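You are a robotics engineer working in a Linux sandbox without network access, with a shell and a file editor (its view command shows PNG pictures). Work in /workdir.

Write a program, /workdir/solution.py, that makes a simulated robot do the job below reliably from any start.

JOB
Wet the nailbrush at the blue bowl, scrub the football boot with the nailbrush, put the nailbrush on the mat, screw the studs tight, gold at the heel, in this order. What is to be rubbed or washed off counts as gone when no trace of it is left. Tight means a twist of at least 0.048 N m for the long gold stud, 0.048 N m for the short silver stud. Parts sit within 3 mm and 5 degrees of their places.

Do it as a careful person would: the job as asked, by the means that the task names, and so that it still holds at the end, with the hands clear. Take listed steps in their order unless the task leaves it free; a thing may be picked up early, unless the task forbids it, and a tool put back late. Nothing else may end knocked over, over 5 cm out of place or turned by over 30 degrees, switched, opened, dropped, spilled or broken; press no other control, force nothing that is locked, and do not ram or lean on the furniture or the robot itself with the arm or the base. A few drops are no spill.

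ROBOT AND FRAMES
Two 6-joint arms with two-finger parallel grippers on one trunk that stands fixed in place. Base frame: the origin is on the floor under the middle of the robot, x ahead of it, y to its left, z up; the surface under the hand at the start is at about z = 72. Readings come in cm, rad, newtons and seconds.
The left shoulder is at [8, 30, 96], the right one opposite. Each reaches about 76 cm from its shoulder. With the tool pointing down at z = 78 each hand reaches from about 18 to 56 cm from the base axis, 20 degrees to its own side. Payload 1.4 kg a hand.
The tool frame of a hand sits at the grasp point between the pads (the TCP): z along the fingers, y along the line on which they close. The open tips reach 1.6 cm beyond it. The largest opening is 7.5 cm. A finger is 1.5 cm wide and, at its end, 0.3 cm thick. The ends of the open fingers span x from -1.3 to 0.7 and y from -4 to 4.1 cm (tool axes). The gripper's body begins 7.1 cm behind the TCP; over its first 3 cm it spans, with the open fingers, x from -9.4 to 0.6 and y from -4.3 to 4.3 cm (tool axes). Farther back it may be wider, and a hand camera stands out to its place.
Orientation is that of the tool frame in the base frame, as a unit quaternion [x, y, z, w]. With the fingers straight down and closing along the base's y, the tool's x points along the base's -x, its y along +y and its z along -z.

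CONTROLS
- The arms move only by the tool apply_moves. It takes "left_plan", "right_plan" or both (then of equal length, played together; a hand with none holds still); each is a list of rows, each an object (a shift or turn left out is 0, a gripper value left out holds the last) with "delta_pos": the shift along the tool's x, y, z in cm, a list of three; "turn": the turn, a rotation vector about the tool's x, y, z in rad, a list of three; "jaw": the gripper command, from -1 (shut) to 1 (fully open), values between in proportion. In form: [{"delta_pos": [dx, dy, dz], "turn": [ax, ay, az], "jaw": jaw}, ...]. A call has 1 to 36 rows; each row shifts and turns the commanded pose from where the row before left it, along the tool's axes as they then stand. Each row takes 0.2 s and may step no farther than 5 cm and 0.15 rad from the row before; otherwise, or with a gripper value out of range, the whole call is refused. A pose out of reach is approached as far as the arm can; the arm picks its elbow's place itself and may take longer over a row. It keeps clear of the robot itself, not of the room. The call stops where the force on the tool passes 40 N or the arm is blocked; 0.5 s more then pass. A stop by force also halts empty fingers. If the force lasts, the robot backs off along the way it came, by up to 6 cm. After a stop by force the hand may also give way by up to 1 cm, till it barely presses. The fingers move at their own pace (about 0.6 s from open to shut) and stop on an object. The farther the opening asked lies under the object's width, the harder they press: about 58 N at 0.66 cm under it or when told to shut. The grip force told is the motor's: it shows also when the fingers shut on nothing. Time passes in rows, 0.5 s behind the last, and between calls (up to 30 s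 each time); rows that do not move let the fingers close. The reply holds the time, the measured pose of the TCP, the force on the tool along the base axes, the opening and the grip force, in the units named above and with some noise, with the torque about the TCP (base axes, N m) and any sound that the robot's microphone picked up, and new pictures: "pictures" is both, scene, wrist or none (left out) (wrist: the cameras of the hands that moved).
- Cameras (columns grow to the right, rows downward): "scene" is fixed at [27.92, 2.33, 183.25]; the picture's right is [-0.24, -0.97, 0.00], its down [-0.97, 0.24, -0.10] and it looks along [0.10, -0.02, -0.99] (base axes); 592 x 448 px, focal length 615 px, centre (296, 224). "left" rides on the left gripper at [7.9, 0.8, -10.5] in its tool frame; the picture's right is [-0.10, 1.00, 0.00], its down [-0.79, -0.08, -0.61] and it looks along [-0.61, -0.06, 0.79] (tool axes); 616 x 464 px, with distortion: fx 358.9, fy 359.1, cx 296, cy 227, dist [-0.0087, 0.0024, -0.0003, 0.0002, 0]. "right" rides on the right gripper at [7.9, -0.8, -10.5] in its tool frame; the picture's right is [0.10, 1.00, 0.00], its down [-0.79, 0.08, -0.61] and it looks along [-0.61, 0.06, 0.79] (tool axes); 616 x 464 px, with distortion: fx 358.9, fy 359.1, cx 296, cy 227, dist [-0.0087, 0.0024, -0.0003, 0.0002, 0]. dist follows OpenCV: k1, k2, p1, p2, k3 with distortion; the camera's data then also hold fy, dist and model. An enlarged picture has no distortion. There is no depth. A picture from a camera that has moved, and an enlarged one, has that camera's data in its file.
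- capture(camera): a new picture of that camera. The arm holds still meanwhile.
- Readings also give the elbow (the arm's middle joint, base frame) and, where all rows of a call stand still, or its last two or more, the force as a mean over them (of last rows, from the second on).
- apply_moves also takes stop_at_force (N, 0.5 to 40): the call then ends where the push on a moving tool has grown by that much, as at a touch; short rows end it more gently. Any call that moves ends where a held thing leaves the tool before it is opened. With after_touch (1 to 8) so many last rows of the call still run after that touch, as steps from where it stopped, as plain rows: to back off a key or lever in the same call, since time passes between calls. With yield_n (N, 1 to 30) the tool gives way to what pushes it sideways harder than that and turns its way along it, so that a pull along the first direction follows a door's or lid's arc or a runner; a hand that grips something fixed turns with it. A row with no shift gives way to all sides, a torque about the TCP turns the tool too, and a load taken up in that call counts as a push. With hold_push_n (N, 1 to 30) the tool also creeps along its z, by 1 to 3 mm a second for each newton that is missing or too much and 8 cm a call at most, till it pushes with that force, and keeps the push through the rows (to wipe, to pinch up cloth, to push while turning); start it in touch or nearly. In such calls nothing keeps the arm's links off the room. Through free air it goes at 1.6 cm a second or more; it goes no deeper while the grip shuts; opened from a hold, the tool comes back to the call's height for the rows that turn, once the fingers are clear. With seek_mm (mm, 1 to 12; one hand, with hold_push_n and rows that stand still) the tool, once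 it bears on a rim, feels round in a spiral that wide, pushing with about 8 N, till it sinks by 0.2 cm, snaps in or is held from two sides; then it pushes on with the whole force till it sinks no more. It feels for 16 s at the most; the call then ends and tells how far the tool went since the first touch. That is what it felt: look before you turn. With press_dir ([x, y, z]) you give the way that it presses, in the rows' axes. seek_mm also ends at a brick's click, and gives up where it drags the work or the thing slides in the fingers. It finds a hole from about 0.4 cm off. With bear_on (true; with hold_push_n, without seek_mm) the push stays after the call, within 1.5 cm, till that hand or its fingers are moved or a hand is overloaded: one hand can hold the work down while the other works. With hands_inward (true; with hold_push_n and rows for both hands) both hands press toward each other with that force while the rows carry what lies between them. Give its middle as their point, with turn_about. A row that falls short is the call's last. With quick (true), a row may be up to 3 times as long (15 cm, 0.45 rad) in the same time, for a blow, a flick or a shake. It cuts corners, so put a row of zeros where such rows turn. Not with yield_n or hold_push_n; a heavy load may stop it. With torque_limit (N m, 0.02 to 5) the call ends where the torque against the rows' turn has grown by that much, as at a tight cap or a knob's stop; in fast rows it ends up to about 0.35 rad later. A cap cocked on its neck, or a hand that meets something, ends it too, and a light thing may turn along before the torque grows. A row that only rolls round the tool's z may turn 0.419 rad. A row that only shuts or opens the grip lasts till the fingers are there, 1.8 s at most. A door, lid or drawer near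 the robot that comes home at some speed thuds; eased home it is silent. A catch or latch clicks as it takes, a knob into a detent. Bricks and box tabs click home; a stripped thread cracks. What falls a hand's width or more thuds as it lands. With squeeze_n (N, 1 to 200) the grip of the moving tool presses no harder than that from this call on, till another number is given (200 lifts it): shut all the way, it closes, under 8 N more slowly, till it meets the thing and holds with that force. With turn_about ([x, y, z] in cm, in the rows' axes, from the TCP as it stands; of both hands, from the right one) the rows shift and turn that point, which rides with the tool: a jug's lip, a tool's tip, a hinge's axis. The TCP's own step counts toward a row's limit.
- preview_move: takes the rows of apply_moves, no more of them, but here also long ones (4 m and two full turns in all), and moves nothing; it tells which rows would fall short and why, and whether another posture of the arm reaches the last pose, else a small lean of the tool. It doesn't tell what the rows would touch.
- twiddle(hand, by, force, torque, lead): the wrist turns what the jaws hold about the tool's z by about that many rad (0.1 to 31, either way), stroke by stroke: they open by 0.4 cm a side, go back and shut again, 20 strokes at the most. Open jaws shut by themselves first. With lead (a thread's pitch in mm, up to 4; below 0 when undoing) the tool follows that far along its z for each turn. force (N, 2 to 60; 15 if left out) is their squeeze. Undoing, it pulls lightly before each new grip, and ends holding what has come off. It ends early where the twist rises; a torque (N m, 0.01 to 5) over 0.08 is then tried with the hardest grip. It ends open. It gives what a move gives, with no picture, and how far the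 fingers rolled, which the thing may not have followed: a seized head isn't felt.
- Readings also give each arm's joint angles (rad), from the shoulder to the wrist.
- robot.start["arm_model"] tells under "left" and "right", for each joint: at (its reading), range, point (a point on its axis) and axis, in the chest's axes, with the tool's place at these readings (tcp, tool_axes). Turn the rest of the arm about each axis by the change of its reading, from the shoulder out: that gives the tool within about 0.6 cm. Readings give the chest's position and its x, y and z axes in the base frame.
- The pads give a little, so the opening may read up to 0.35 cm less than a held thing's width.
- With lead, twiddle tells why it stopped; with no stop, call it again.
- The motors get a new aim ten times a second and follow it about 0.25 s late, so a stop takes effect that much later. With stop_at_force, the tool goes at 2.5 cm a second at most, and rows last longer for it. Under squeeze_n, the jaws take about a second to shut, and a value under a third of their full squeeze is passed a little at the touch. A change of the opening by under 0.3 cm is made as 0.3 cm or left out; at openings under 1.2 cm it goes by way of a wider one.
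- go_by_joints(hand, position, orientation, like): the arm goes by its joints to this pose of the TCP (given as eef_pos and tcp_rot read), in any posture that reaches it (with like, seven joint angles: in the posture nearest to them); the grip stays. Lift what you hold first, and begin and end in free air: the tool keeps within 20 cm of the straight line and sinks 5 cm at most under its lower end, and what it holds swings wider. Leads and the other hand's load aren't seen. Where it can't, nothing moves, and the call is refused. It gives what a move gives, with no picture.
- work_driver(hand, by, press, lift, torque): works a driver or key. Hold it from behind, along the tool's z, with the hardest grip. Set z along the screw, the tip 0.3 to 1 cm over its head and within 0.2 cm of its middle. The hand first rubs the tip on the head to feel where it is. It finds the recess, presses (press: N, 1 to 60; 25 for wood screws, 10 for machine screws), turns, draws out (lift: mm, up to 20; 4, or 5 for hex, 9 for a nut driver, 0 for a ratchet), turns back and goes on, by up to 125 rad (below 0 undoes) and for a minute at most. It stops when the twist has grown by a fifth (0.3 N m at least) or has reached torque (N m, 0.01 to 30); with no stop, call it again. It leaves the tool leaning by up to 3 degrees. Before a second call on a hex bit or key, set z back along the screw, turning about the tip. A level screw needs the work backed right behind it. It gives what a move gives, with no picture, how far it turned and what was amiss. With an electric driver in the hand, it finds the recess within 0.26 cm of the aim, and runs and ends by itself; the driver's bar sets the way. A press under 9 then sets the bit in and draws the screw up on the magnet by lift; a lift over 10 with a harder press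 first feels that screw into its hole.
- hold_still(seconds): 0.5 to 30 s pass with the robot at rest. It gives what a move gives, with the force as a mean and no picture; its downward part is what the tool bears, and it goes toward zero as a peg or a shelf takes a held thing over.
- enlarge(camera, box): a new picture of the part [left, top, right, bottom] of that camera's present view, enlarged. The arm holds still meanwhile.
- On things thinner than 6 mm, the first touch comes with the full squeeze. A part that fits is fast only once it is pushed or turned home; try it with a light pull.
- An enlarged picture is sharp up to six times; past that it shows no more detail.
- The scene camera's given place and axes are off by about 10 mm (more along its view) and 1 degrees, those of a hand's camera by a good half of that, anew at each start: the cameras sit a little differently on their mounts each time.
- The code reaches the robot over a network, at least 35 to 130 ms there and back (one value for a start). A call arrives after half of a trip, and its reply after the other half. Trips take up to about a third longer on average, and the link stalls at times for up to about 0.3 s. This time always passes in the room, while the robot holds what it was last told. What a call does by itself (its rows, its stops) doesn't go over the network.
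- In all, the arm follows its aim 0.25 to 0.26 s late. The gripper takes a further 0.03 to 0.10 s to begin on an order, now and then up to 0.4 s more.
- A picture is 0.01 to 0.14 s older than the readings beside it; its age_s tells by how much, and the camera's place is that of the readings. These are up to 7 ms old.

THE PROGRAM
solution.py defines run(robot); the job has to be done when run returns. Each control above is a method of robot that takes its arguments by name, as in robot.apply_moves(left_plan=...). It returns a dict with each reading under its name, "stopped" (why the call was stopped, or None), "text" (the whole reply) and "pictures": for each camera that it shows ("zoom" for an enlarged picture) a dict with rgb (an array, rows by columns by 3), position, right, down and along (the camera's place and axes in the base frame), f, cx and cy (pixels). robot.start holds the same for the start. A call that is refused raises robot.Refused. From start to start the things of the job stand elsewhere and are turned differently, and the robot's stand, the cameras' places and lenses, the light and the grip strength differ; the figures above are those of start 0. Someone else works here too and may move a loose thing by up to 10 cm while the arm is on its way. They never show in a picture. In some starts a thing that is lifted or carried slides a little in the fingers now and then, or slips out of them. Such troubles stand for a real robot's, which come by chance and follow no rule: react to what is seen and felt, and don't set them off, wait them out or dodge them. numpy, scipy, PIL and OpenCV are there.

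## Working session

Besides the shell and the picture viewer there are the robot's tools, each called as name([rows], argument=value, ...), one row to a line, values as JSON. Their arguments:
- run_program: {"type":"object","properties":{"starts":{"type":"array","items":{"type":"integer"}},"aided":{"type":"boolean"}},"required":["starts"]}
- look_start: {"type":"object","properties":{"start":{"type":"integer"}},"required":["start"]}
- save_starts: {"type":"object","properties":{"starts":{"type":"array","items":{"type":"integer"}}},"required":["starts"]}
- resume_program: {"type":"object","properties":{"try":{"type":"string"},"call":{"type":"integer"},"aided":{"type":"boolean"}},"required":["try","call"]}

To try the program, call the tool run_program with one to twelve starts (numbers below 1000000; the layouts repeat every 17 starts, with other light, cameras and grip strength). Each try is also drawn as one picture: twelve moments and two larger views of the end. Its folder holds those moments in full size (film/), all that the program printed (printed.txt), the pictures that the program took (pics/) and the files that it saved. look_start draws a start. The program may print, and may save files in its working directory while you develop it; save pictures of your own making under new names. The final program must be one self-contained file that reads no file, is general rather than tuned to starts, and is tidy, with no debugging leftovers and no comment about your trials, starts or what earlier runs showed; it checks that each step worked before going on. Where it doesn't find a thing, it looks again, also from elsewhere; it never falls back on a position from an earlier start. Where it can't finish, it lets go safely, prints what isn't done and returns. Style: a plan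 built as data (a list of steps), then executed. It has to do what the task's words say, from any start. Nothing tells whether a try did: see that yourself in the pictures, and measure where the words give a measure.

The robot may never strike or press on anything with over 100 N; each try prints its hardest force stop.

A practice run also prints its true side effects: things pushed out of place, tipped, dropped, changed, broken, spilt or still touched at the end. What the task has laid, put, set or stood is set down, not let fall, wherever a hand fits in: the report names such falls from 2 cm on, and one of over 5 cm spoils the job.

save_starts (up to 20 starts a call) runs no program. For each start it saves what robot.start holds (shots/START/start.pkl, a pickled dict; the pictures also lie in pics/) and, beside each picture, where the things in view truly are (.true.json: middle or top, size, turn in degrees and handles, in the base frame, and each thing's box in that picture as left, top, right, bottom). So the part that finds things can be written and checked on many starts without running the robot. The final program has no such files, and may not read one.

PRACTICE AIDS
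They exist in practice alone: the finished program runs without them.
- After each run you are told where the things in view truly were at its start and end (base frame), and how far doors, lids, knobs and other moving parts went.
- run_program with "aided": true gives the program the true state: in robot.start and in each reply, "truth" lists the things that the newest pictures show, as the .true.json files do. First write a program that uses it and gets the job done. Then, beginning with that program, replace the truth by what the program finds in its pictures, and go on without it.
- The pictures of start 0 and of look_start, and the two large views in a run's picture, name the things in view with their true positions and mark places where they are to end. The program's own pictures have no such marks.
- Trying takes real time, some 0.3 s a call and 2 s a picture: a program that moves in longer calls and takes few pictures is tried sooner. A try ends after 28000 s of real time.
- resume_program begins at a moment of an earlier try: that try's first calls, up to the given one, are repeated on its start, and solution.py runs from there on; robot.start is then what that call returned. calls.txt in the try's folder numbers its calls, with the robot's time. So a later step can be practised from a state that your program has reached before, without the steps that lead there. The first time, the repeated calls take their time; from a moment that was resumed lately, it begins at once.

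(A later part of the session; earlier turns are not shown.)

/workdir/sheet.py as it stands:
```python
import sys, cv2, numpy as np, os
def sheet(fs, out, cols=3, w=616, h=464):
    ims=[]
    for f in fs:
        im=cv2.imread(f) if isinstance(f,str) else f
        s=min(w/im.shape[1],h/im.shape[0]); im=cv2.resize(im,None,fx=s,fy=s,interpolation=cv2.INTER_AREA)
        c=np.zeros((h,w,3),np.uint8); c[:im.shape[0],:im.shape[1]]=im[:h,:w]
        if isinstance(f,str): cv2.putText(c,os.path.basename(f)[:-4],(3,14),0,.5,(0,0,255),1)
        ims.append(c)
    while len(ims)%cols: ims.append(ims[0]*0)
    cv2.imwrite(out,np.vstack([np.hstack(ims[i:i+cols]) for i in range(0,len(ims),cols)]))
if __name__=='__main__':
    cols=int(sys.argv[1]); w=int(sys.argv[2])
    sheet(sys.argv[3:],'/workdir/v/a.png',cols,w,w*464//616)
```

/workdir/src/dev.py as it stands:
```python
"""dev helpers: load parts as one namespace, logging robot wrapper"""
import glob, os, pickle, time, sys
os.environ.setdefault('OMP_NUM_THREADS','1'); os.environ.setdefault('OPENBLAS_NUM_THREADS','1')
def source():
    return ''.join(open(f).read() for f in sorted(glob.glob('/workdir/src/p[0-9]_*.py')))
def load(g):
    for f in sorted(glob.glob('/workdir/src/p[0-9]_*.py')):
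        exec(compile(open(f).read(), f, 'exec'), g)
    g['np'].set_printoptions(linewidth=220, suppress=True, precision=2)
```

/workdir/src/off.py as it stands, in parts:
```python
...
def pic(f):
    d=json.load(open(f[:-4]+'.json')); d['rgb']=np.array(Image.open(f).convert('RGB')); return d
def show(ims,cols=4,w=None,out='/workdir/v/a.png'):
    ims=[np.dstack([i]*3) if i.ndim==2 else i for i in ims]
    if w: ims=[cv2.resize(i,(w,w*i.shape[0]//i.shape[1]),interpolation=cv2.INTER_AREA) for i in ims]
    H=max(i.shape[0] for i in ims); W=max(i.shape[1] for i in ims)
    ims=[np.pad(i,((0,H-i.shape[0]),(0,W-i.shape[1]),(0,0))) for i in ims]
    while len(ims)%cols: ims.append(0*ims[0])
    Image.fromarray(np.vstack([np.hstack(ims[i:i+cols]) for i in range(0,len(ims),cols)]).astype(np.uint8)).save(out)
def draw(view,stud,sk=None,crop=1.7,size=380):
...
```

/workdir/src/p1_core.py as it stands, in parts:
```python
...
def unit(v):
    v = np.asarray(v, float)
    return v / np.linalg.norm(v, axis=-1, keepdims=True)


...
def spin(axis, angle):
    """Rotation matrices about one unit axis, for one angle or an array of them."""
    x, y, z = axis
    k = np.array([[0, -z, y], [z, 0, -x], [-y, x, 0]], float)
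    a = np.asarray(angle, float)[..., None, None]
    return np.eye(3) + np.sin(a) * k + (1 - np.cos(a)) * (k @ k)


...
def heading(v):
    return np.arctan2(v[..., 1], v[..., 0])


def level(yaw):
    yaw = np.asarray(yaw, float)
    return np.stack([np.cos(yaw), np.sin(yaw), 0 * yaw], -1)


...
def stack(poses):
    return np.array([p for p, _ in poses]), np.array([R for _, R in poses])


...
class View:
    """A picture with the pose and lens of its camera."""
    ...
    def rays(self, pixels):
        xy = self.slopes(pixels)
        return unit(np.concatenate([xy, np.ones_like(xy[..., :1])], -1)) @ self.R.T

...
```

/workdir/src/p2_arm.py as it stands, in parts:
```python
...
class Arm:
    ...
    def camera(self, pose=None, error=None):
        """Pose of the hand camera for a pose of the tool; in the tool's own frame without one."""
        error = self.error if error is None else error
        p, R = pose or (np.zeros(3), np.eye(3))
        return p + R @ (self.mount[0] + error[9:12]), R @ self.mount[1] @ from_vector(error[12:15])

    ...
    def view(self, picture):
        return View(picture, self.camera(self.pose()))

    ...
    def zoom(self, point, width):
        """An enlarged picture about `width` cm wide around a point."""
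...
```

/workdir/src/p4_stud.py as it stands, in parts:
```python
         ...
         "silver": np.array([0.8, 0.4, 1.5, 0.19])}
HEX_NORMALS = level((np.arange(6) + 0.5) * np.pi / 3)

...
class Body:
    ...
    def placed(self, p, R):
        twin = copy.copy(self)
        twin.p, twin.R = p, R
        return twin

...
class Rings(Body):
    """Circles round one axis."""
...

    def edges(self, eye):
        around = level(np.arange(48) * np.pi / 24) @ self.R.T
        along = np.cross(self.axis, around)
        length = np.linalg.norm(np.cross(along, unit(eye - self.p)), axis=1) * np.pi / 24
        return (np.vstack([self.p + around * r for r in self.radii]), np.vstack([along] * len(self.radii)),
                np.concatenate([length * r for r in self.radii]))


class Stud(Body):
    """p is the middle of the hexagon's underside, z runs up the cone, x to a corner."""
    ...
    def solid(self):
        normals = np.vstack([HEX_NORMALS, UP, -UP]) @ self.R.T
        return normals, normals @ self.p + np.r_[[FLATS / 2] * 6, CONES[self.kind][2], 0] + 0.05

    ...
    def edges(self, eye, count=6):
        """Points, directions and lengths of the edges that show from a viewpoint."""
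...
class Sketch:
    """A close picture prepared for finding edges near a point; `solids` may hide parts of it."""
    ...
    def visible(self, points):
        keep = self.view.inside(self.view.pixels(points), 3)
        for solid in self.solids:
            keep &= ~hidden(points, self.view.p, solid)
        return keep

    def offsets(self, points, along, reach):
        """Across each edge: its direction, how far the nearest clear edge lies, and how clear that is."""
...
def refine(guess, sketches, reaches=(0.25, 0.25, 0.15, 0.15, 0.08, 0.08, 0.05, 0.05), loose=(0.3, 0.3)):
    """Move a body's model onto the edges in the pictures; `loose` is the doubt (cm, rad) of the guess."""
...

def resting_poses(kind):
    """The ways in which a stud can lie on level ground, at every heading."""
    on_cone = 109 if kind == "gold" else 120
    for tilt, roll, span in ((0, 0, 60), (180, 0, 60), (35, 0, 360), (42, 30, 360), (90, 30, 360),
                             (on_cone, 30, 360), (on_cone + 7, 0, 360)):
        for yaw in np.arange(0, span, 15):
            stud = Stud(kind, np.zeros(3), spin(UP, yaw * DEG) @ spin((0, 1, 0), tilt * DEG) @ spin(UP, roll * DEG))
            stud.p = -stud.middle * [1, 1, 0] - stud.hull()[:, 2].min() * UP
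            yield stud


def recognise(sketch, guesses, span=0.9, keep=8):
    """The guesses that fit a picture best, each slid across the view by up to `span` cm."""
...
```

View /workdir/v/a.png

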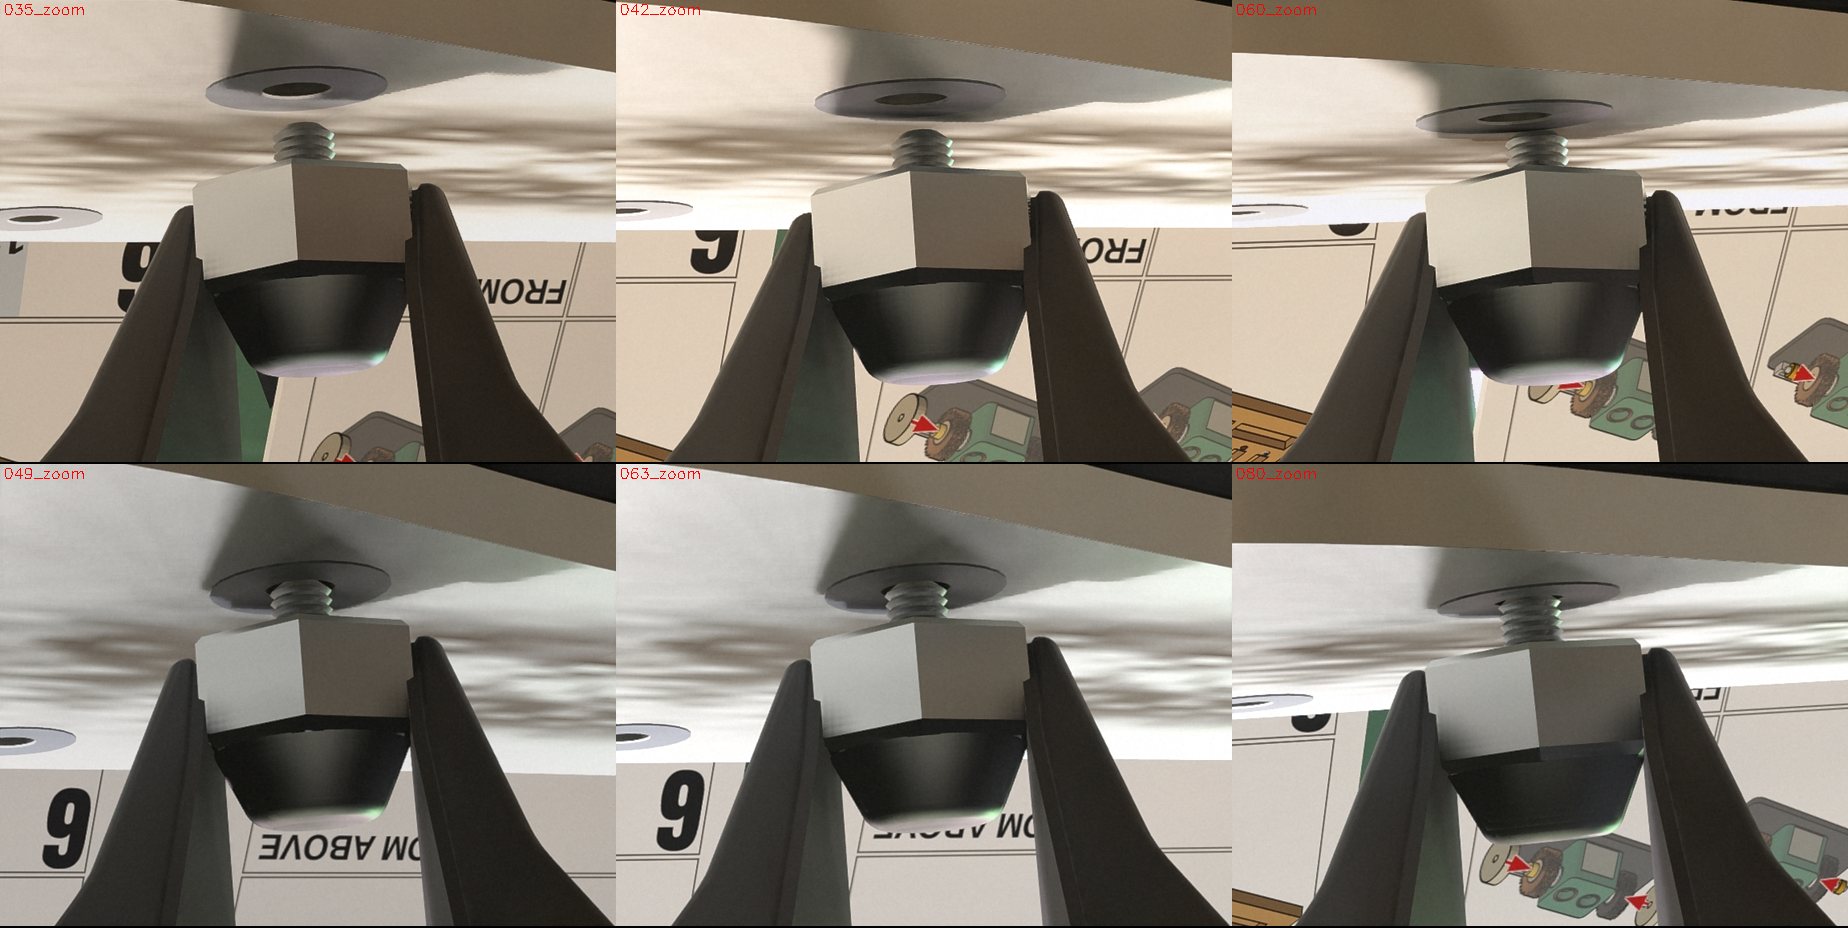

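```bash
cd /workdir; cat runs/010_start52/pics/049_zoom.json; echo; grep -n "see" runs/010_start52/log.txt | cut -c1-150 | sed -n 13,60p; ls runs/010_start52/pics/*zoom.png | wc -l; cat > /tmp/t1.py <<'E'
exec(open('/workdir/src/off.py').read())
fs=sorted(glob.glob('runs/010_start52/pics/*zoom.png'))
ims=[]
for f in fs[7:10]:
    v=View(pic(f)); 
    c=v.p+v.rays(np.array([303.,215]))*14.6
    yaw=heading(v.R[:,2])
    g=Stud('silver',c-[0,0,.425],spin(UP,yaw))
    sk=Sketch(v,c)
    best=[]
    for d in (-.8,-.4,0,.4,.8):
        gg=g.placed(g.p+d*unit(c-v.p),g.R)
        gg=recognise(sk,[gg],.6)[0]
        for dp in (-8,-4,0,4,8):
            R=spin(v.R[:,0],dp*DEG)@gg.R
            s=refine(gg.placed(gg.middle-R@gg.CENTRE,R),[sk],(.12,.12,.08,.08,.05,.05,.04,.04),loose=(.5,.2)); best.append(s)
    best.sort(key=lambda s:-s.score)
    print(f,[(round(s.score,2),round(s.tilt/DEG,1),round(np.linalg.norm(s.middle-v.p),2)) for s in best[:12]])
    ims.append(draw(v,best[0],size=600))
show(ims,3)
E
python3 /tmp/t1.py
```

```text
{"position": [35.5, 4.93, 90.84], "right": [-0.4681, 0.8763, 0.1138], "down": [0.222, -0.0082, 0.975], "along": [0.8554, 0.4817, -0.1907], "f": 1772.6, "cx": 275.4, "cy": 355.5, "age_s": 0.13}
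24:  see 13 0.42 mid [46.9  11.1  87.31] tilt 3.7 yaw 33.6 inhand [0.4  0.01 1.23] [-0.81 -0.   -0.58] truth [47.1 11.2 87.4] -146/0 sock 0.23 [48.25 
26:  see 14 0.42 mid [46.89 11.1  87.29] tilt 3.9 yaw 33.8 inhand [0.4  0.01 1.22] [-0.82 -0.01 -0.58] truth [47.1 11.2 87.4] -146/0 sock 0.31 [48.19 
28:  see 15 0.37 mid [46.98 11.09 87.18] tilt 0.6 yaw -85.6 inhand [0.3  0.01 1.22] [-0.82 -0.03 -0.58] truth [47.1 11.2 87.3] 94/0 sock 0.11 [47.99 1
29:  see 16 0.56 mid [46.92 11.   87.22] tilt 0.1 yaw -85.3 inhand [0.28 0.01 1.23] [-0.81 -0.03 -0.58] truth [47.1 11.2 87.3] 94/0 sock 0.08 [48.14 1
32:  see 17 0.43 mid [46.91 10.96 87.11] tilt 3.3 yaw -89.3 inhand [0.93 0.01 0.39] [-0.83 -0.04 -0.56] truth [47.1 11.2 87.3] -28/0
36:  see 18 0.52 mid [46.9  11.01 87.19] tilt 1.0 yaw -91.1 inhand [0.95 0.01 0.14] [-0.79 -0.03 -0.62] truth [47.1 11.2 87.3] -151/0
40:  see 19 0.55 mid [46.91 11.04 87.16] tilt 1.0 yaw -93.4 inhand [0.99 0.1  0.18] [-0.79 -0.03 -0.62] truth [47.1 11.2 87.3] 87/0
44:  see 20 0.56 mid [46.89 11.04 87.11] tilt 1.2 yaw -94.9 inhand [1.   0.02 0.16] [-0.78 -0.04 -0.62] truth [47.1 11.2 87.2] -35/0
48:  see 21 0.56 mid [46.85 10.98 87.08] tilt 0.8 yaw -97.7 inhand [0.94 0.04 0.27] [-0.78 -0.03 -0.62] truth [47.1 11.3 87.2] -158/0
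52:  see 22 0.53 mid [46.87 11.05 87.06] tilt 0.8 yaw -99.6 inhand [0.95 0.03 0.24] [-0.79 -0.03 -0.62] truth [47.1 11.3 87.2] 80/0
56:  see 23 0.43 mid [46.83 11.02 86.93] tilt 4.3 yaw -102.8 inhand [ 0.95 -0.05  0.29] [-0.84 -0.05 -0.54] truth [47.1 11.3 87.2] -42/0
60:  see 24 0.38 mid [46.8  11.03 86.95] tilt 2.9 yaw -103.2 inhand [1.08 0.04 0.25] [-0.77 -0.05 -0.64] truth [47.1 11.3 87.1] -164/0
64:  see 25 0.35 mid [46.82 11.18 86.94] tilt 1.5 yaw -103.9 inhand [1.18 0.04 0.22] [-0.81 -0.04 -0.58] truth [47.1 11.3 87.1] 76/0
68:  see 26 0.46 mid [46.77 11.09 86.91] tilt 1.0 yaw -105.4 inhand [1.08 0.02 0.3 ] [-0.81 -0.05 -0.59] truth [47.1 11.3 87.1] -45/0
72:  see 27 0.48 mid [46.82 11.19 86.86] tilt 1.2 yaw -105.5 inhand [ 1.07 -0.    0.32] [-0.81 -0.04 -0.58] truth [47.1 11.3 87. ] -165/0
76:  see 28 0.51 mid [46.73 11.08 86.86] tilt 0.7 yaw -105.5 inhand [1.07 0.01 0.36] [-0.81 -0.04 -0.59] truth [47.1 11.3 87. ] 75/0
80:  see 29 0.53 mid [46.8  11.09 86.85] tilt 0.5 yaw -104.3 inhand [ 1.11 -0.13  0.31] [-0.79 -0.04 -0.61] truth [47.1 11.3 87. ] -44/0
84:  see 30 0.53 mid [46.85 11.13 86.79] tilt 0.6 yaw -103.8 inhand [ 1.12 -0.13  0.3 ] [-0.81 -0.04 -0.59] truth [47.1 11.3 87. ] -163/0
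88:  see 31 0.53 mid [46.8  11.11 86.82] tilt 0.6 yaw -100.3 inhand [ 1.21 -0.01  0.3 ] [-0.8  -0.04 -0.6 ] truth [47.1 11.3 86.9] 80/0
92:  see 32 0.37 mid [46.79 10.9  86.68] tilt 4.3 yaw -98.3 inhand [ 1.11 -0.    0.52] [-0.84 -0.06 -0.54] truth [47.1 11.3 86.9] -37/0
96:  see 33 0.24 mid [46.46 10.97 86.81] tilt 3.2 yaw -12.8 inhand [ 2.18 -0.78  0.33] [-0.83 -0.03 -0.56] truth [47.1 11.3 86.9] -40/0
100:  see 34 0.24 mid [46.39 11.29 86.72] tilt 9.7 yaw -78.4 inhand [ 0.35 -3.32  1.71] [-0.87  0.03 -0.5 ] truth [47.1 11.3 86.9] -41/0
34
runs/010_start52/pics/049_zoom.png [(np.float64(0.5), np.float64(3.4), np.float64(14.56)), (np.float64(0.48), np.float64(3.3), np.float64(14.55)), (np.float64(0.48), np.float64(3.3), np.float64(14.54)), (np.float64(0.47), np.float64(2.8), np.float64(14.45)), (np.float64(0.47), np.float64(2.8), np.float64(14.44)), (np.float64(0.47), np.float64(2.8), np.float64(14.45)), (np.float64(0.47), np.float64(3.0), np.float64(14.5)), (np.float64(0.46), np.float64(2.9), np.float64(14.49)), (np.float64(0.46), np.float64(2.8), np.float64(14.46)), (np.float64(0.46), np.float64(2.8), np.float64(14.46)), (np.float64(0.46), np.float64(2.9), np.float64(14.5)), (np.float64(0.46), np.float64(2.8), np.float64(14.48))]
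runs/010_start52/pics/056_zoom.png [(np.float64(0.51), np.float64(3.2), np.float64(14.54)), (np.float64(0.51), np.float64(3.3), np.float64(14.53)), (np.float64(0.51), np.float64(3.3), np.float64(14.53)), (np.float64(0.51), np.float64(3.3), np.float64(14.53)), (np.float64(0.51), np.float64(3.3), np.float64(14.55)), (np.float64(0.51), np.float64(3.3), np.float64(14.53)), (np.float64(0.51), np.float64(3.3), np.float64(14.53)), (np.float64(0.51), np.float64(3.3), np.float64(14.52)), (np.float64(0.51), np.float64(3.2), np.float64(14.54)), (np.float64(0.51), np.float64(3.3), np.float64(14.53)), (np.float64(0.51), np.float64(3.3), np.float64(14.52)), (np.float64(0.51), np.float64(3.2), np.float64(14.54))]
runs/010_start52/pics/063_zoom.png [(np.float64(0.52), np.float64(3.4), np.float64(14.52)), (np.float64(0.52), np.float64(3.5), np.float64(14.52)), (np.float64(0.52), np.float64(3.4), np.float64(14.52)), (np.float64(0.52), np.float64(3.4), np.float64(14.52)), (np.float64(0.52), np.float64(3.4), np.float64(14.52)), (np.float64(0.52), np.float64(3.5), np.float64(14.52)), (np.float64(0.52), np.float64(3.4), np.float64(14.53)), (np.float64(0.52), np.float64(3.4), np.float64(14.53)), (np.float64(0.52), np.float64(3.4), np.float64(14.53)), (np.float64(0.52), np.float64(3.4), np.float64(14.54)), (np.float64(0.47), np.float64(2.9), np.float64(14.46)), (np.float64(0.47), np.float64(2.8), np.float64(14.45))]
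```

View /workdir/v/a.png

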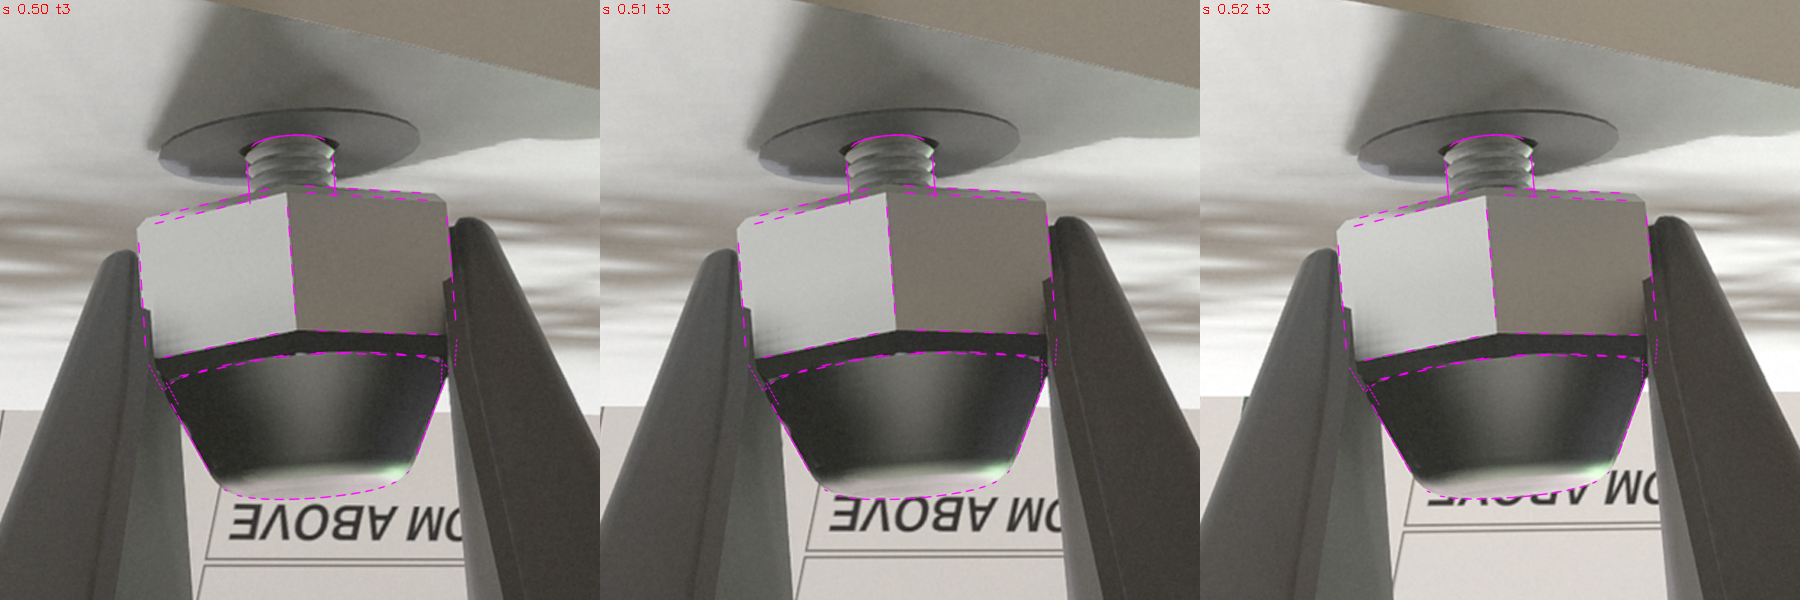

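```bash
cd /workdir; cat > /tmp/t1.py <<'E'
exec(open('/workdir/src/off.py').read())
fs=sorted(glob.glob('runs/010_start52/pics/*zoom.png'))
ims=[]
for f in fs[7:14]:
    v=View(pic(f)); 
    c=v.p+v.rays(np.array([303.,225]))*14.6
    yaw=heading(v.R[:,2])
    g=Stud('silver',c-[0,0,.425],spin(UP,yaw))
    sk=Sketch(v,c)
    best=[]
    for d in (-.4,0,.4):
        gg=g.placed(g.p+d*unit(c-v.p),g.R)
        gg=recognise(sk,[gg],.6)[0]
        for dp in (-8,-4,0,4,8):
            R=spin(v.R[:,0],dp*DEG)@gg.R
            s=refine(gg.placed(gg.middle-R@gg.CENTRE,R),[sk],(.12,.12,.08,.08,.05,.05,.04,.04,.03,.03),loose=(.5,.2)); best.append(s)
    s=max(best,key=lambda s:s.score)
    sk2=Sketch(v,c,[s.solid()])
    res=[]
    for r in np.arange(.7,.86,.01):
        for h in np.arange(.3,.6,.01):
            ring=Rings(s.p-h*s.axis,(r,)); ring.R=s.R
            P,A,Ln=ring.edges(v.p); k=sk2.visible(P)
            ac,off,cl=sk2.offsets(P[k],A[k],.04)
            res.append(((cl/(1+(off/.008)**2)).mean(),r,h))
    res.sort(reverse=True); print(f[-12:],round(s.score,2),np.round(res[:3],3).tolist())
    ring=Rings(s.p-res[0][2]*s.axis,(res[0][1],.3)); ring.R=s.R; ring.kind='r'
    ims.append(draw(v,ring,crop=1.0,size=600))
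show(ims[:6],3)
E
python3 /tmp/t1.py
```

```text
049_zoom.png 0.45 [[0.494, 0.75, 0.45], [0.453, 0.74, 0.45], [0.439, 0.75, 0.47]]
056_zoom.png 0.46 [[0.487, 0.76, 0.47], [0.47, 0.75, 0.47], [0.465, 0.74, 0.45]]
063_zoom.png 0.48 [[0.5, 0.74, 0.45], [0.477, 0.77, 0.46], [0.464, 0.76, 0.46]]
070_zoom.png 0.45 [[0.483, 0.74, 0.45], [0.468, 0.75, 0.45], [0.45, 0.77, 0.46]]
078_zoom.png 0.43 [[0.509, 0.74, 0.45], [0.495, 0.75, 0.45], [0.491, 0.73, 0.45]]
080_zoom.png 0.46 [[0.539, 0.74, 0.45], [0.512, 0.75, 0.45], [0.51, 0.73, 0.45]]
083_zoom.png 0.45 [[0.566, 0.74, 0.45], [0.54, 0.75, 0.45], [0.527, 0.73, 0.45]]
```

View /workdir/v/a.png

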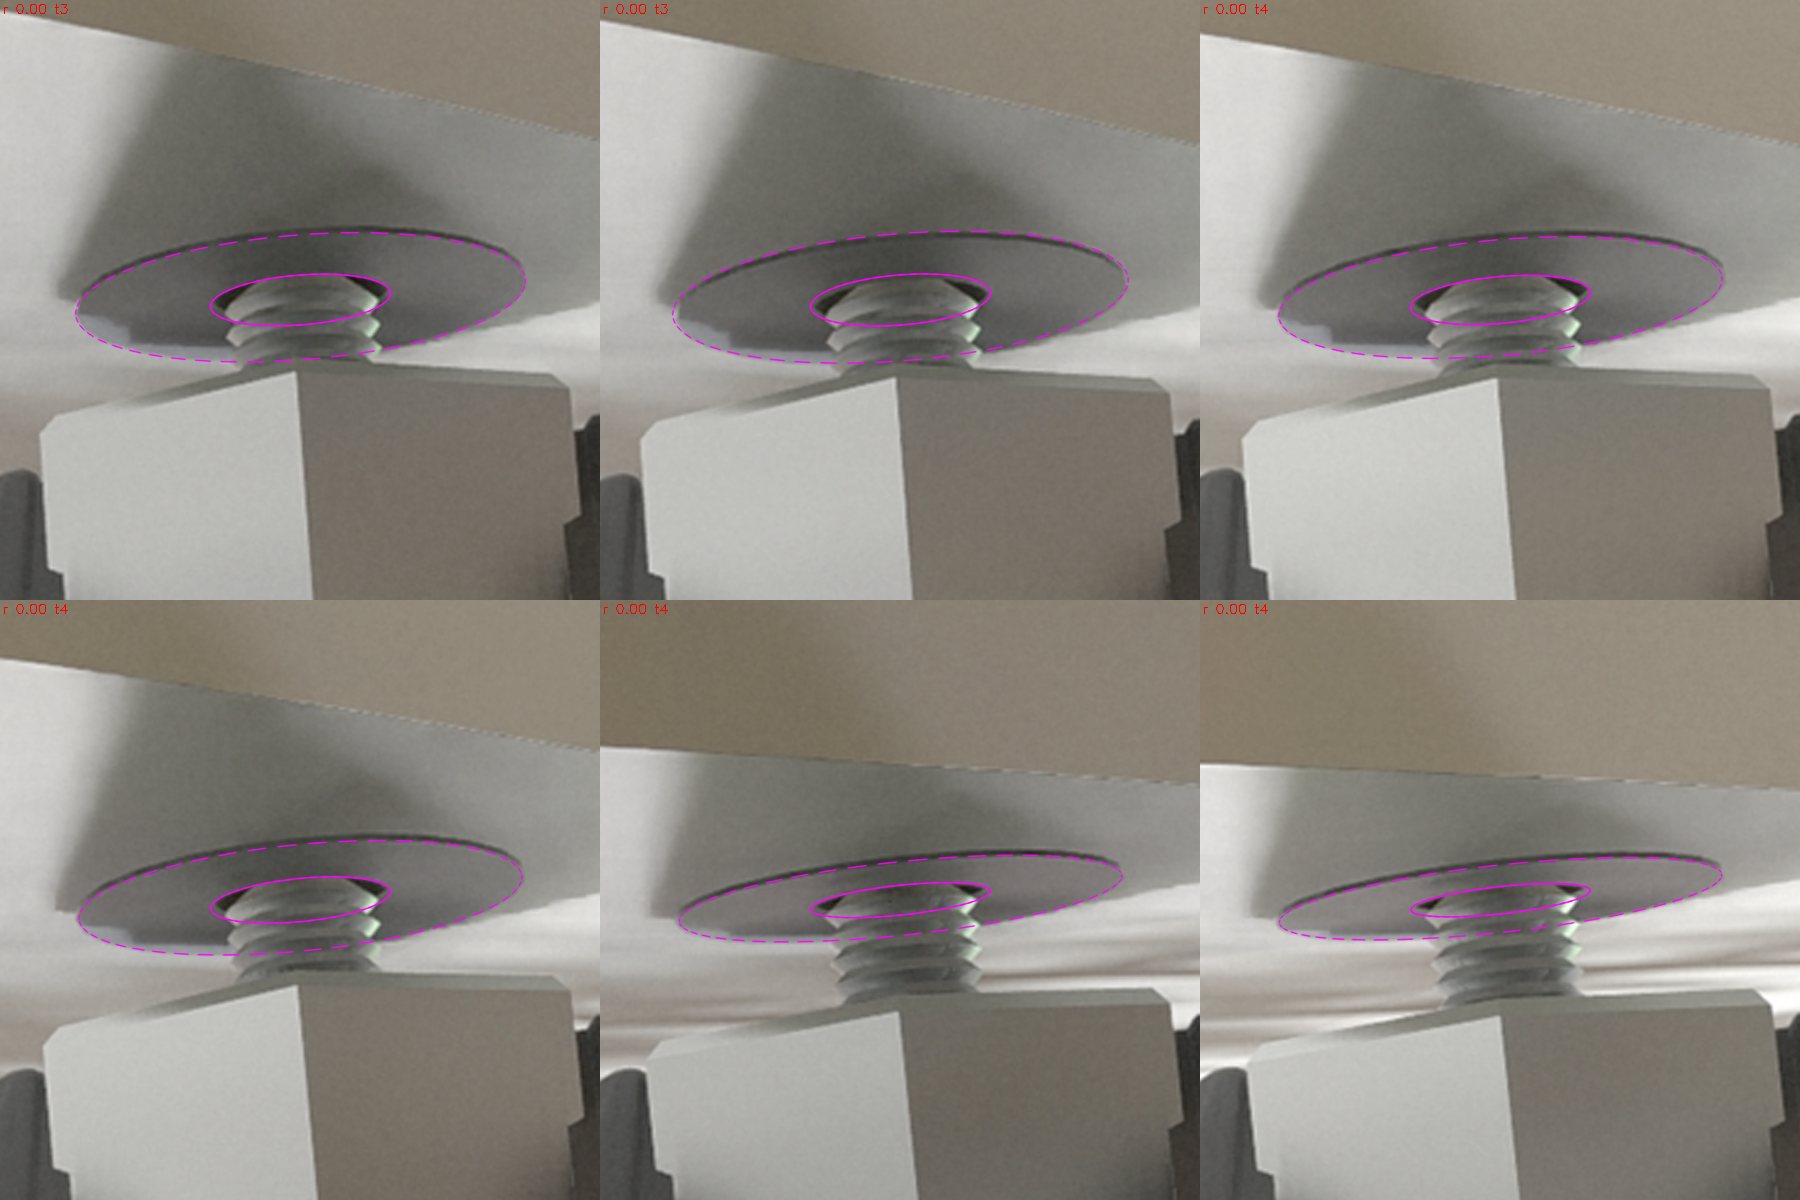

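```bash
cd /workdir; python3 - <<'E'
import re
f='src/p4_stud.py'; s=open(f).read()
s=s.replace('''    def edges(self, eye):
        around = level(np.arange(48) * np.pi / 24) @ self.R.T''','''    def edges(self, eye):
        around = level(np.arange(48) * np.pi / 24) @ self.R.T''')
s=s.replace('''def resting_poses(kind):''','''def search(guess, sketches, shifts=(0,), tilts=(0,), loose=(0.5, 0.2), reach=0.12):
    """The best of many fits, begun at shifts (cm) across the view and at tilts (rad) toward the camera."""
    across = sketches[0].view.R
    starts = []
    for right, down, tilt in itertools.product(shifts[::2], shifts, tilts):
        R = spin(across[:, 0], tilt) @ guess.R
        starts.append(guess.placed(guess.middle + across @ [right, down, 0] - R @ guess.CENTRE, R))
    rough = sorted((refine(s, sketches, (reach, reach, 0.06), loose) for s in starts), key=lambda s: -s.score)
    return max((refine(s, sketches, (0.06, 0.05, 0.05, 0.04, 0.04), loose) for s in rough[:3]), key=lambda s: s.score)


def resting_poses(kind):''')
s=s.replace("HEX_NORMALS = ","WASHER = (0.295, 0.75)                     # radii of a socket's hole and rim\nHEX_NORMALS = ")
open(f,'w').write(s)
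E
cat > /tmp/t1.py <<'E'
exec(open('/workdir/src/off.py').read())
rng=np.random.default_rng(0)
ims=[]
for st,idx in ((52,[7,8,12]),(1,[4,5,7]),(18,[7,8,9]),(35,[7,8,12])):
  fs=sorted(glob.glob(f'runs/010_start{st}/pics/*zoom.png'))
  for i in idx:
    f=fs[i]
    v=View(pic(f)); 
    c=v.p+v.rays(np.array([303.,225]))*14.6
    yaw=heading(v.R[:,2])
    g=Stud('silver',c-[0,0,.425],spin(UP,yaw))
    sk=Sketch(v,c); t=time.time()
    s=search(recognise(sk,[g],.6)[0],[sk],tilts=np.arange(-12,13,4)*DEG); t1=time.time()-t
    sk2=Sketch(v,c,[s.solid()]); out=[]
    for j in range(4):
        r=Rings(s.tip-[0,0,.1]+rng.normal(0,.1,3),WASHER); r.R=spin(v.R[:,0],-3*DEG)
        t=time.time(); r=search(r,[sk2],shifts=np.linspace(-.3,.3,9),loose=(.6,.03),reach=.07); t2=time.time()-t
        out.append(np.r_[(s.tip-r.p)@np.stack([level(yaw),level(yaw+np.pi/2),UP],1),r.score])
    print(st,i,'%.2f tilt %.1f'%(s.score,s.tilt/DEG),'%.2f %.2f s'%(t1,t2),*out)
    r.kind='r'; ims.append(draw(v,r,crop=1.0,size=450))
show(ims,4)
E
python3 /tmp/t1.py
```

```text
52 7 0.46 tilt 2.8 0.12 0.16 s [-0.18 -0.    0.02  0.32] [-0.21 -0.01  0.03  0.33] [-0.24 -0.01  0.04  0.33] [-0.18 -0.01  0.03  0.35]
52 8 0.51 tilt 3.3 0.12 0.15 s [-0.19 -0.01  0.01  0.33] [ 0.16  0.04 -0.11  0.29] [-0.31 -0.01  0.04  0.3 ] [-0.19 -0.    0.01  0.32]
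52 12 0.46 tilt 4.7 0.11 0.17 s [-0.38 -0.02 -0.01  0.34] [ 0.2   0.16 -0.13  0.29] [ 0.12  0.02 -0.1   0.34] [ 0.09  0.17 -0.1   0.3 ]
1 4 0.46 tilt 2.5 0.11 0.14 s [0.46 0.1  0.14 0.25] [ 0.53 -0.    0.09  0.24] [-0.    0.02  0.27  0.25] [ 0.2  -0.01  0.17  0.23]
1 5 0.53 tilt 4.4 0.11 0.16 s [0.26 0.19 0.19 0.28] [0.28 0.04 0.23 0.35] [0.64 0.15 0.1  0.29] [0.05 0.07 0.29 0.36]
1 7 0.54 tilt 5.0 0.11 0.17 s [ 0.17 -0.08  0.22  0.35] [ 0.2  -0.03  0.22  0.35] [-0.06 -0.01  0.28  0.35] [ 0.67 -0.02  0.11  0.28]
18 7 0.34 tilt 3.0 0.12 0.18 s [-0.24 -0.13  0.07  0.35] [ 0.54 -0.03 -0.13  0.3 ] [ 0.13 -0.01 -0.01  0.3 ] [-0.02 -0.09  0.04  0.35]
18 8 0.35 tilt 2.6 0.12 0.17 s [-0.11 -0.11 -0.15  0.3 ] [0.13 0.12 0.19 0.35] [-0.23 -0.11 -0.14  0.3 ] [-0.06 -0.17 -0.17  0.3 ]
18 9 0.34 tilt 2.5 0.11 0.16 s [0.31 0.23 0.06 0.3 ] [0.16 0.08 0.09 0.36] [ 0.07 -0.02  0.06  0.32] [0.41 0.02 0.01 0.3 ]
35 7 0.46 tilt 4.9 0.11 0.16 s [ 0.17 -0.01  0.11  0.29] [ 0.17 -0.    0.1   0.28] [-0.21 -0.04  0.25  0.32] [-0.25 -0.04  0.27  0.32]
35 8 0.41 tilt 6.5 0.12 0.19 s [ 0.04 -0.06  0.09  0.29] [ 0.21 -0.07  0.04  0.3 ] [ 0.28 -0.07  0.02  0.31] [ 0.33 -0.07  0.    0.31]
35 12 0.49 tilt 5.7 0.13 0.17 s [0.37 0.08 0.02 0.35] [0.34 0.08 0.03 0.35] [0.43 0.08 0.01 0.35] [0.14 0.09 0.08 0.36]
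```

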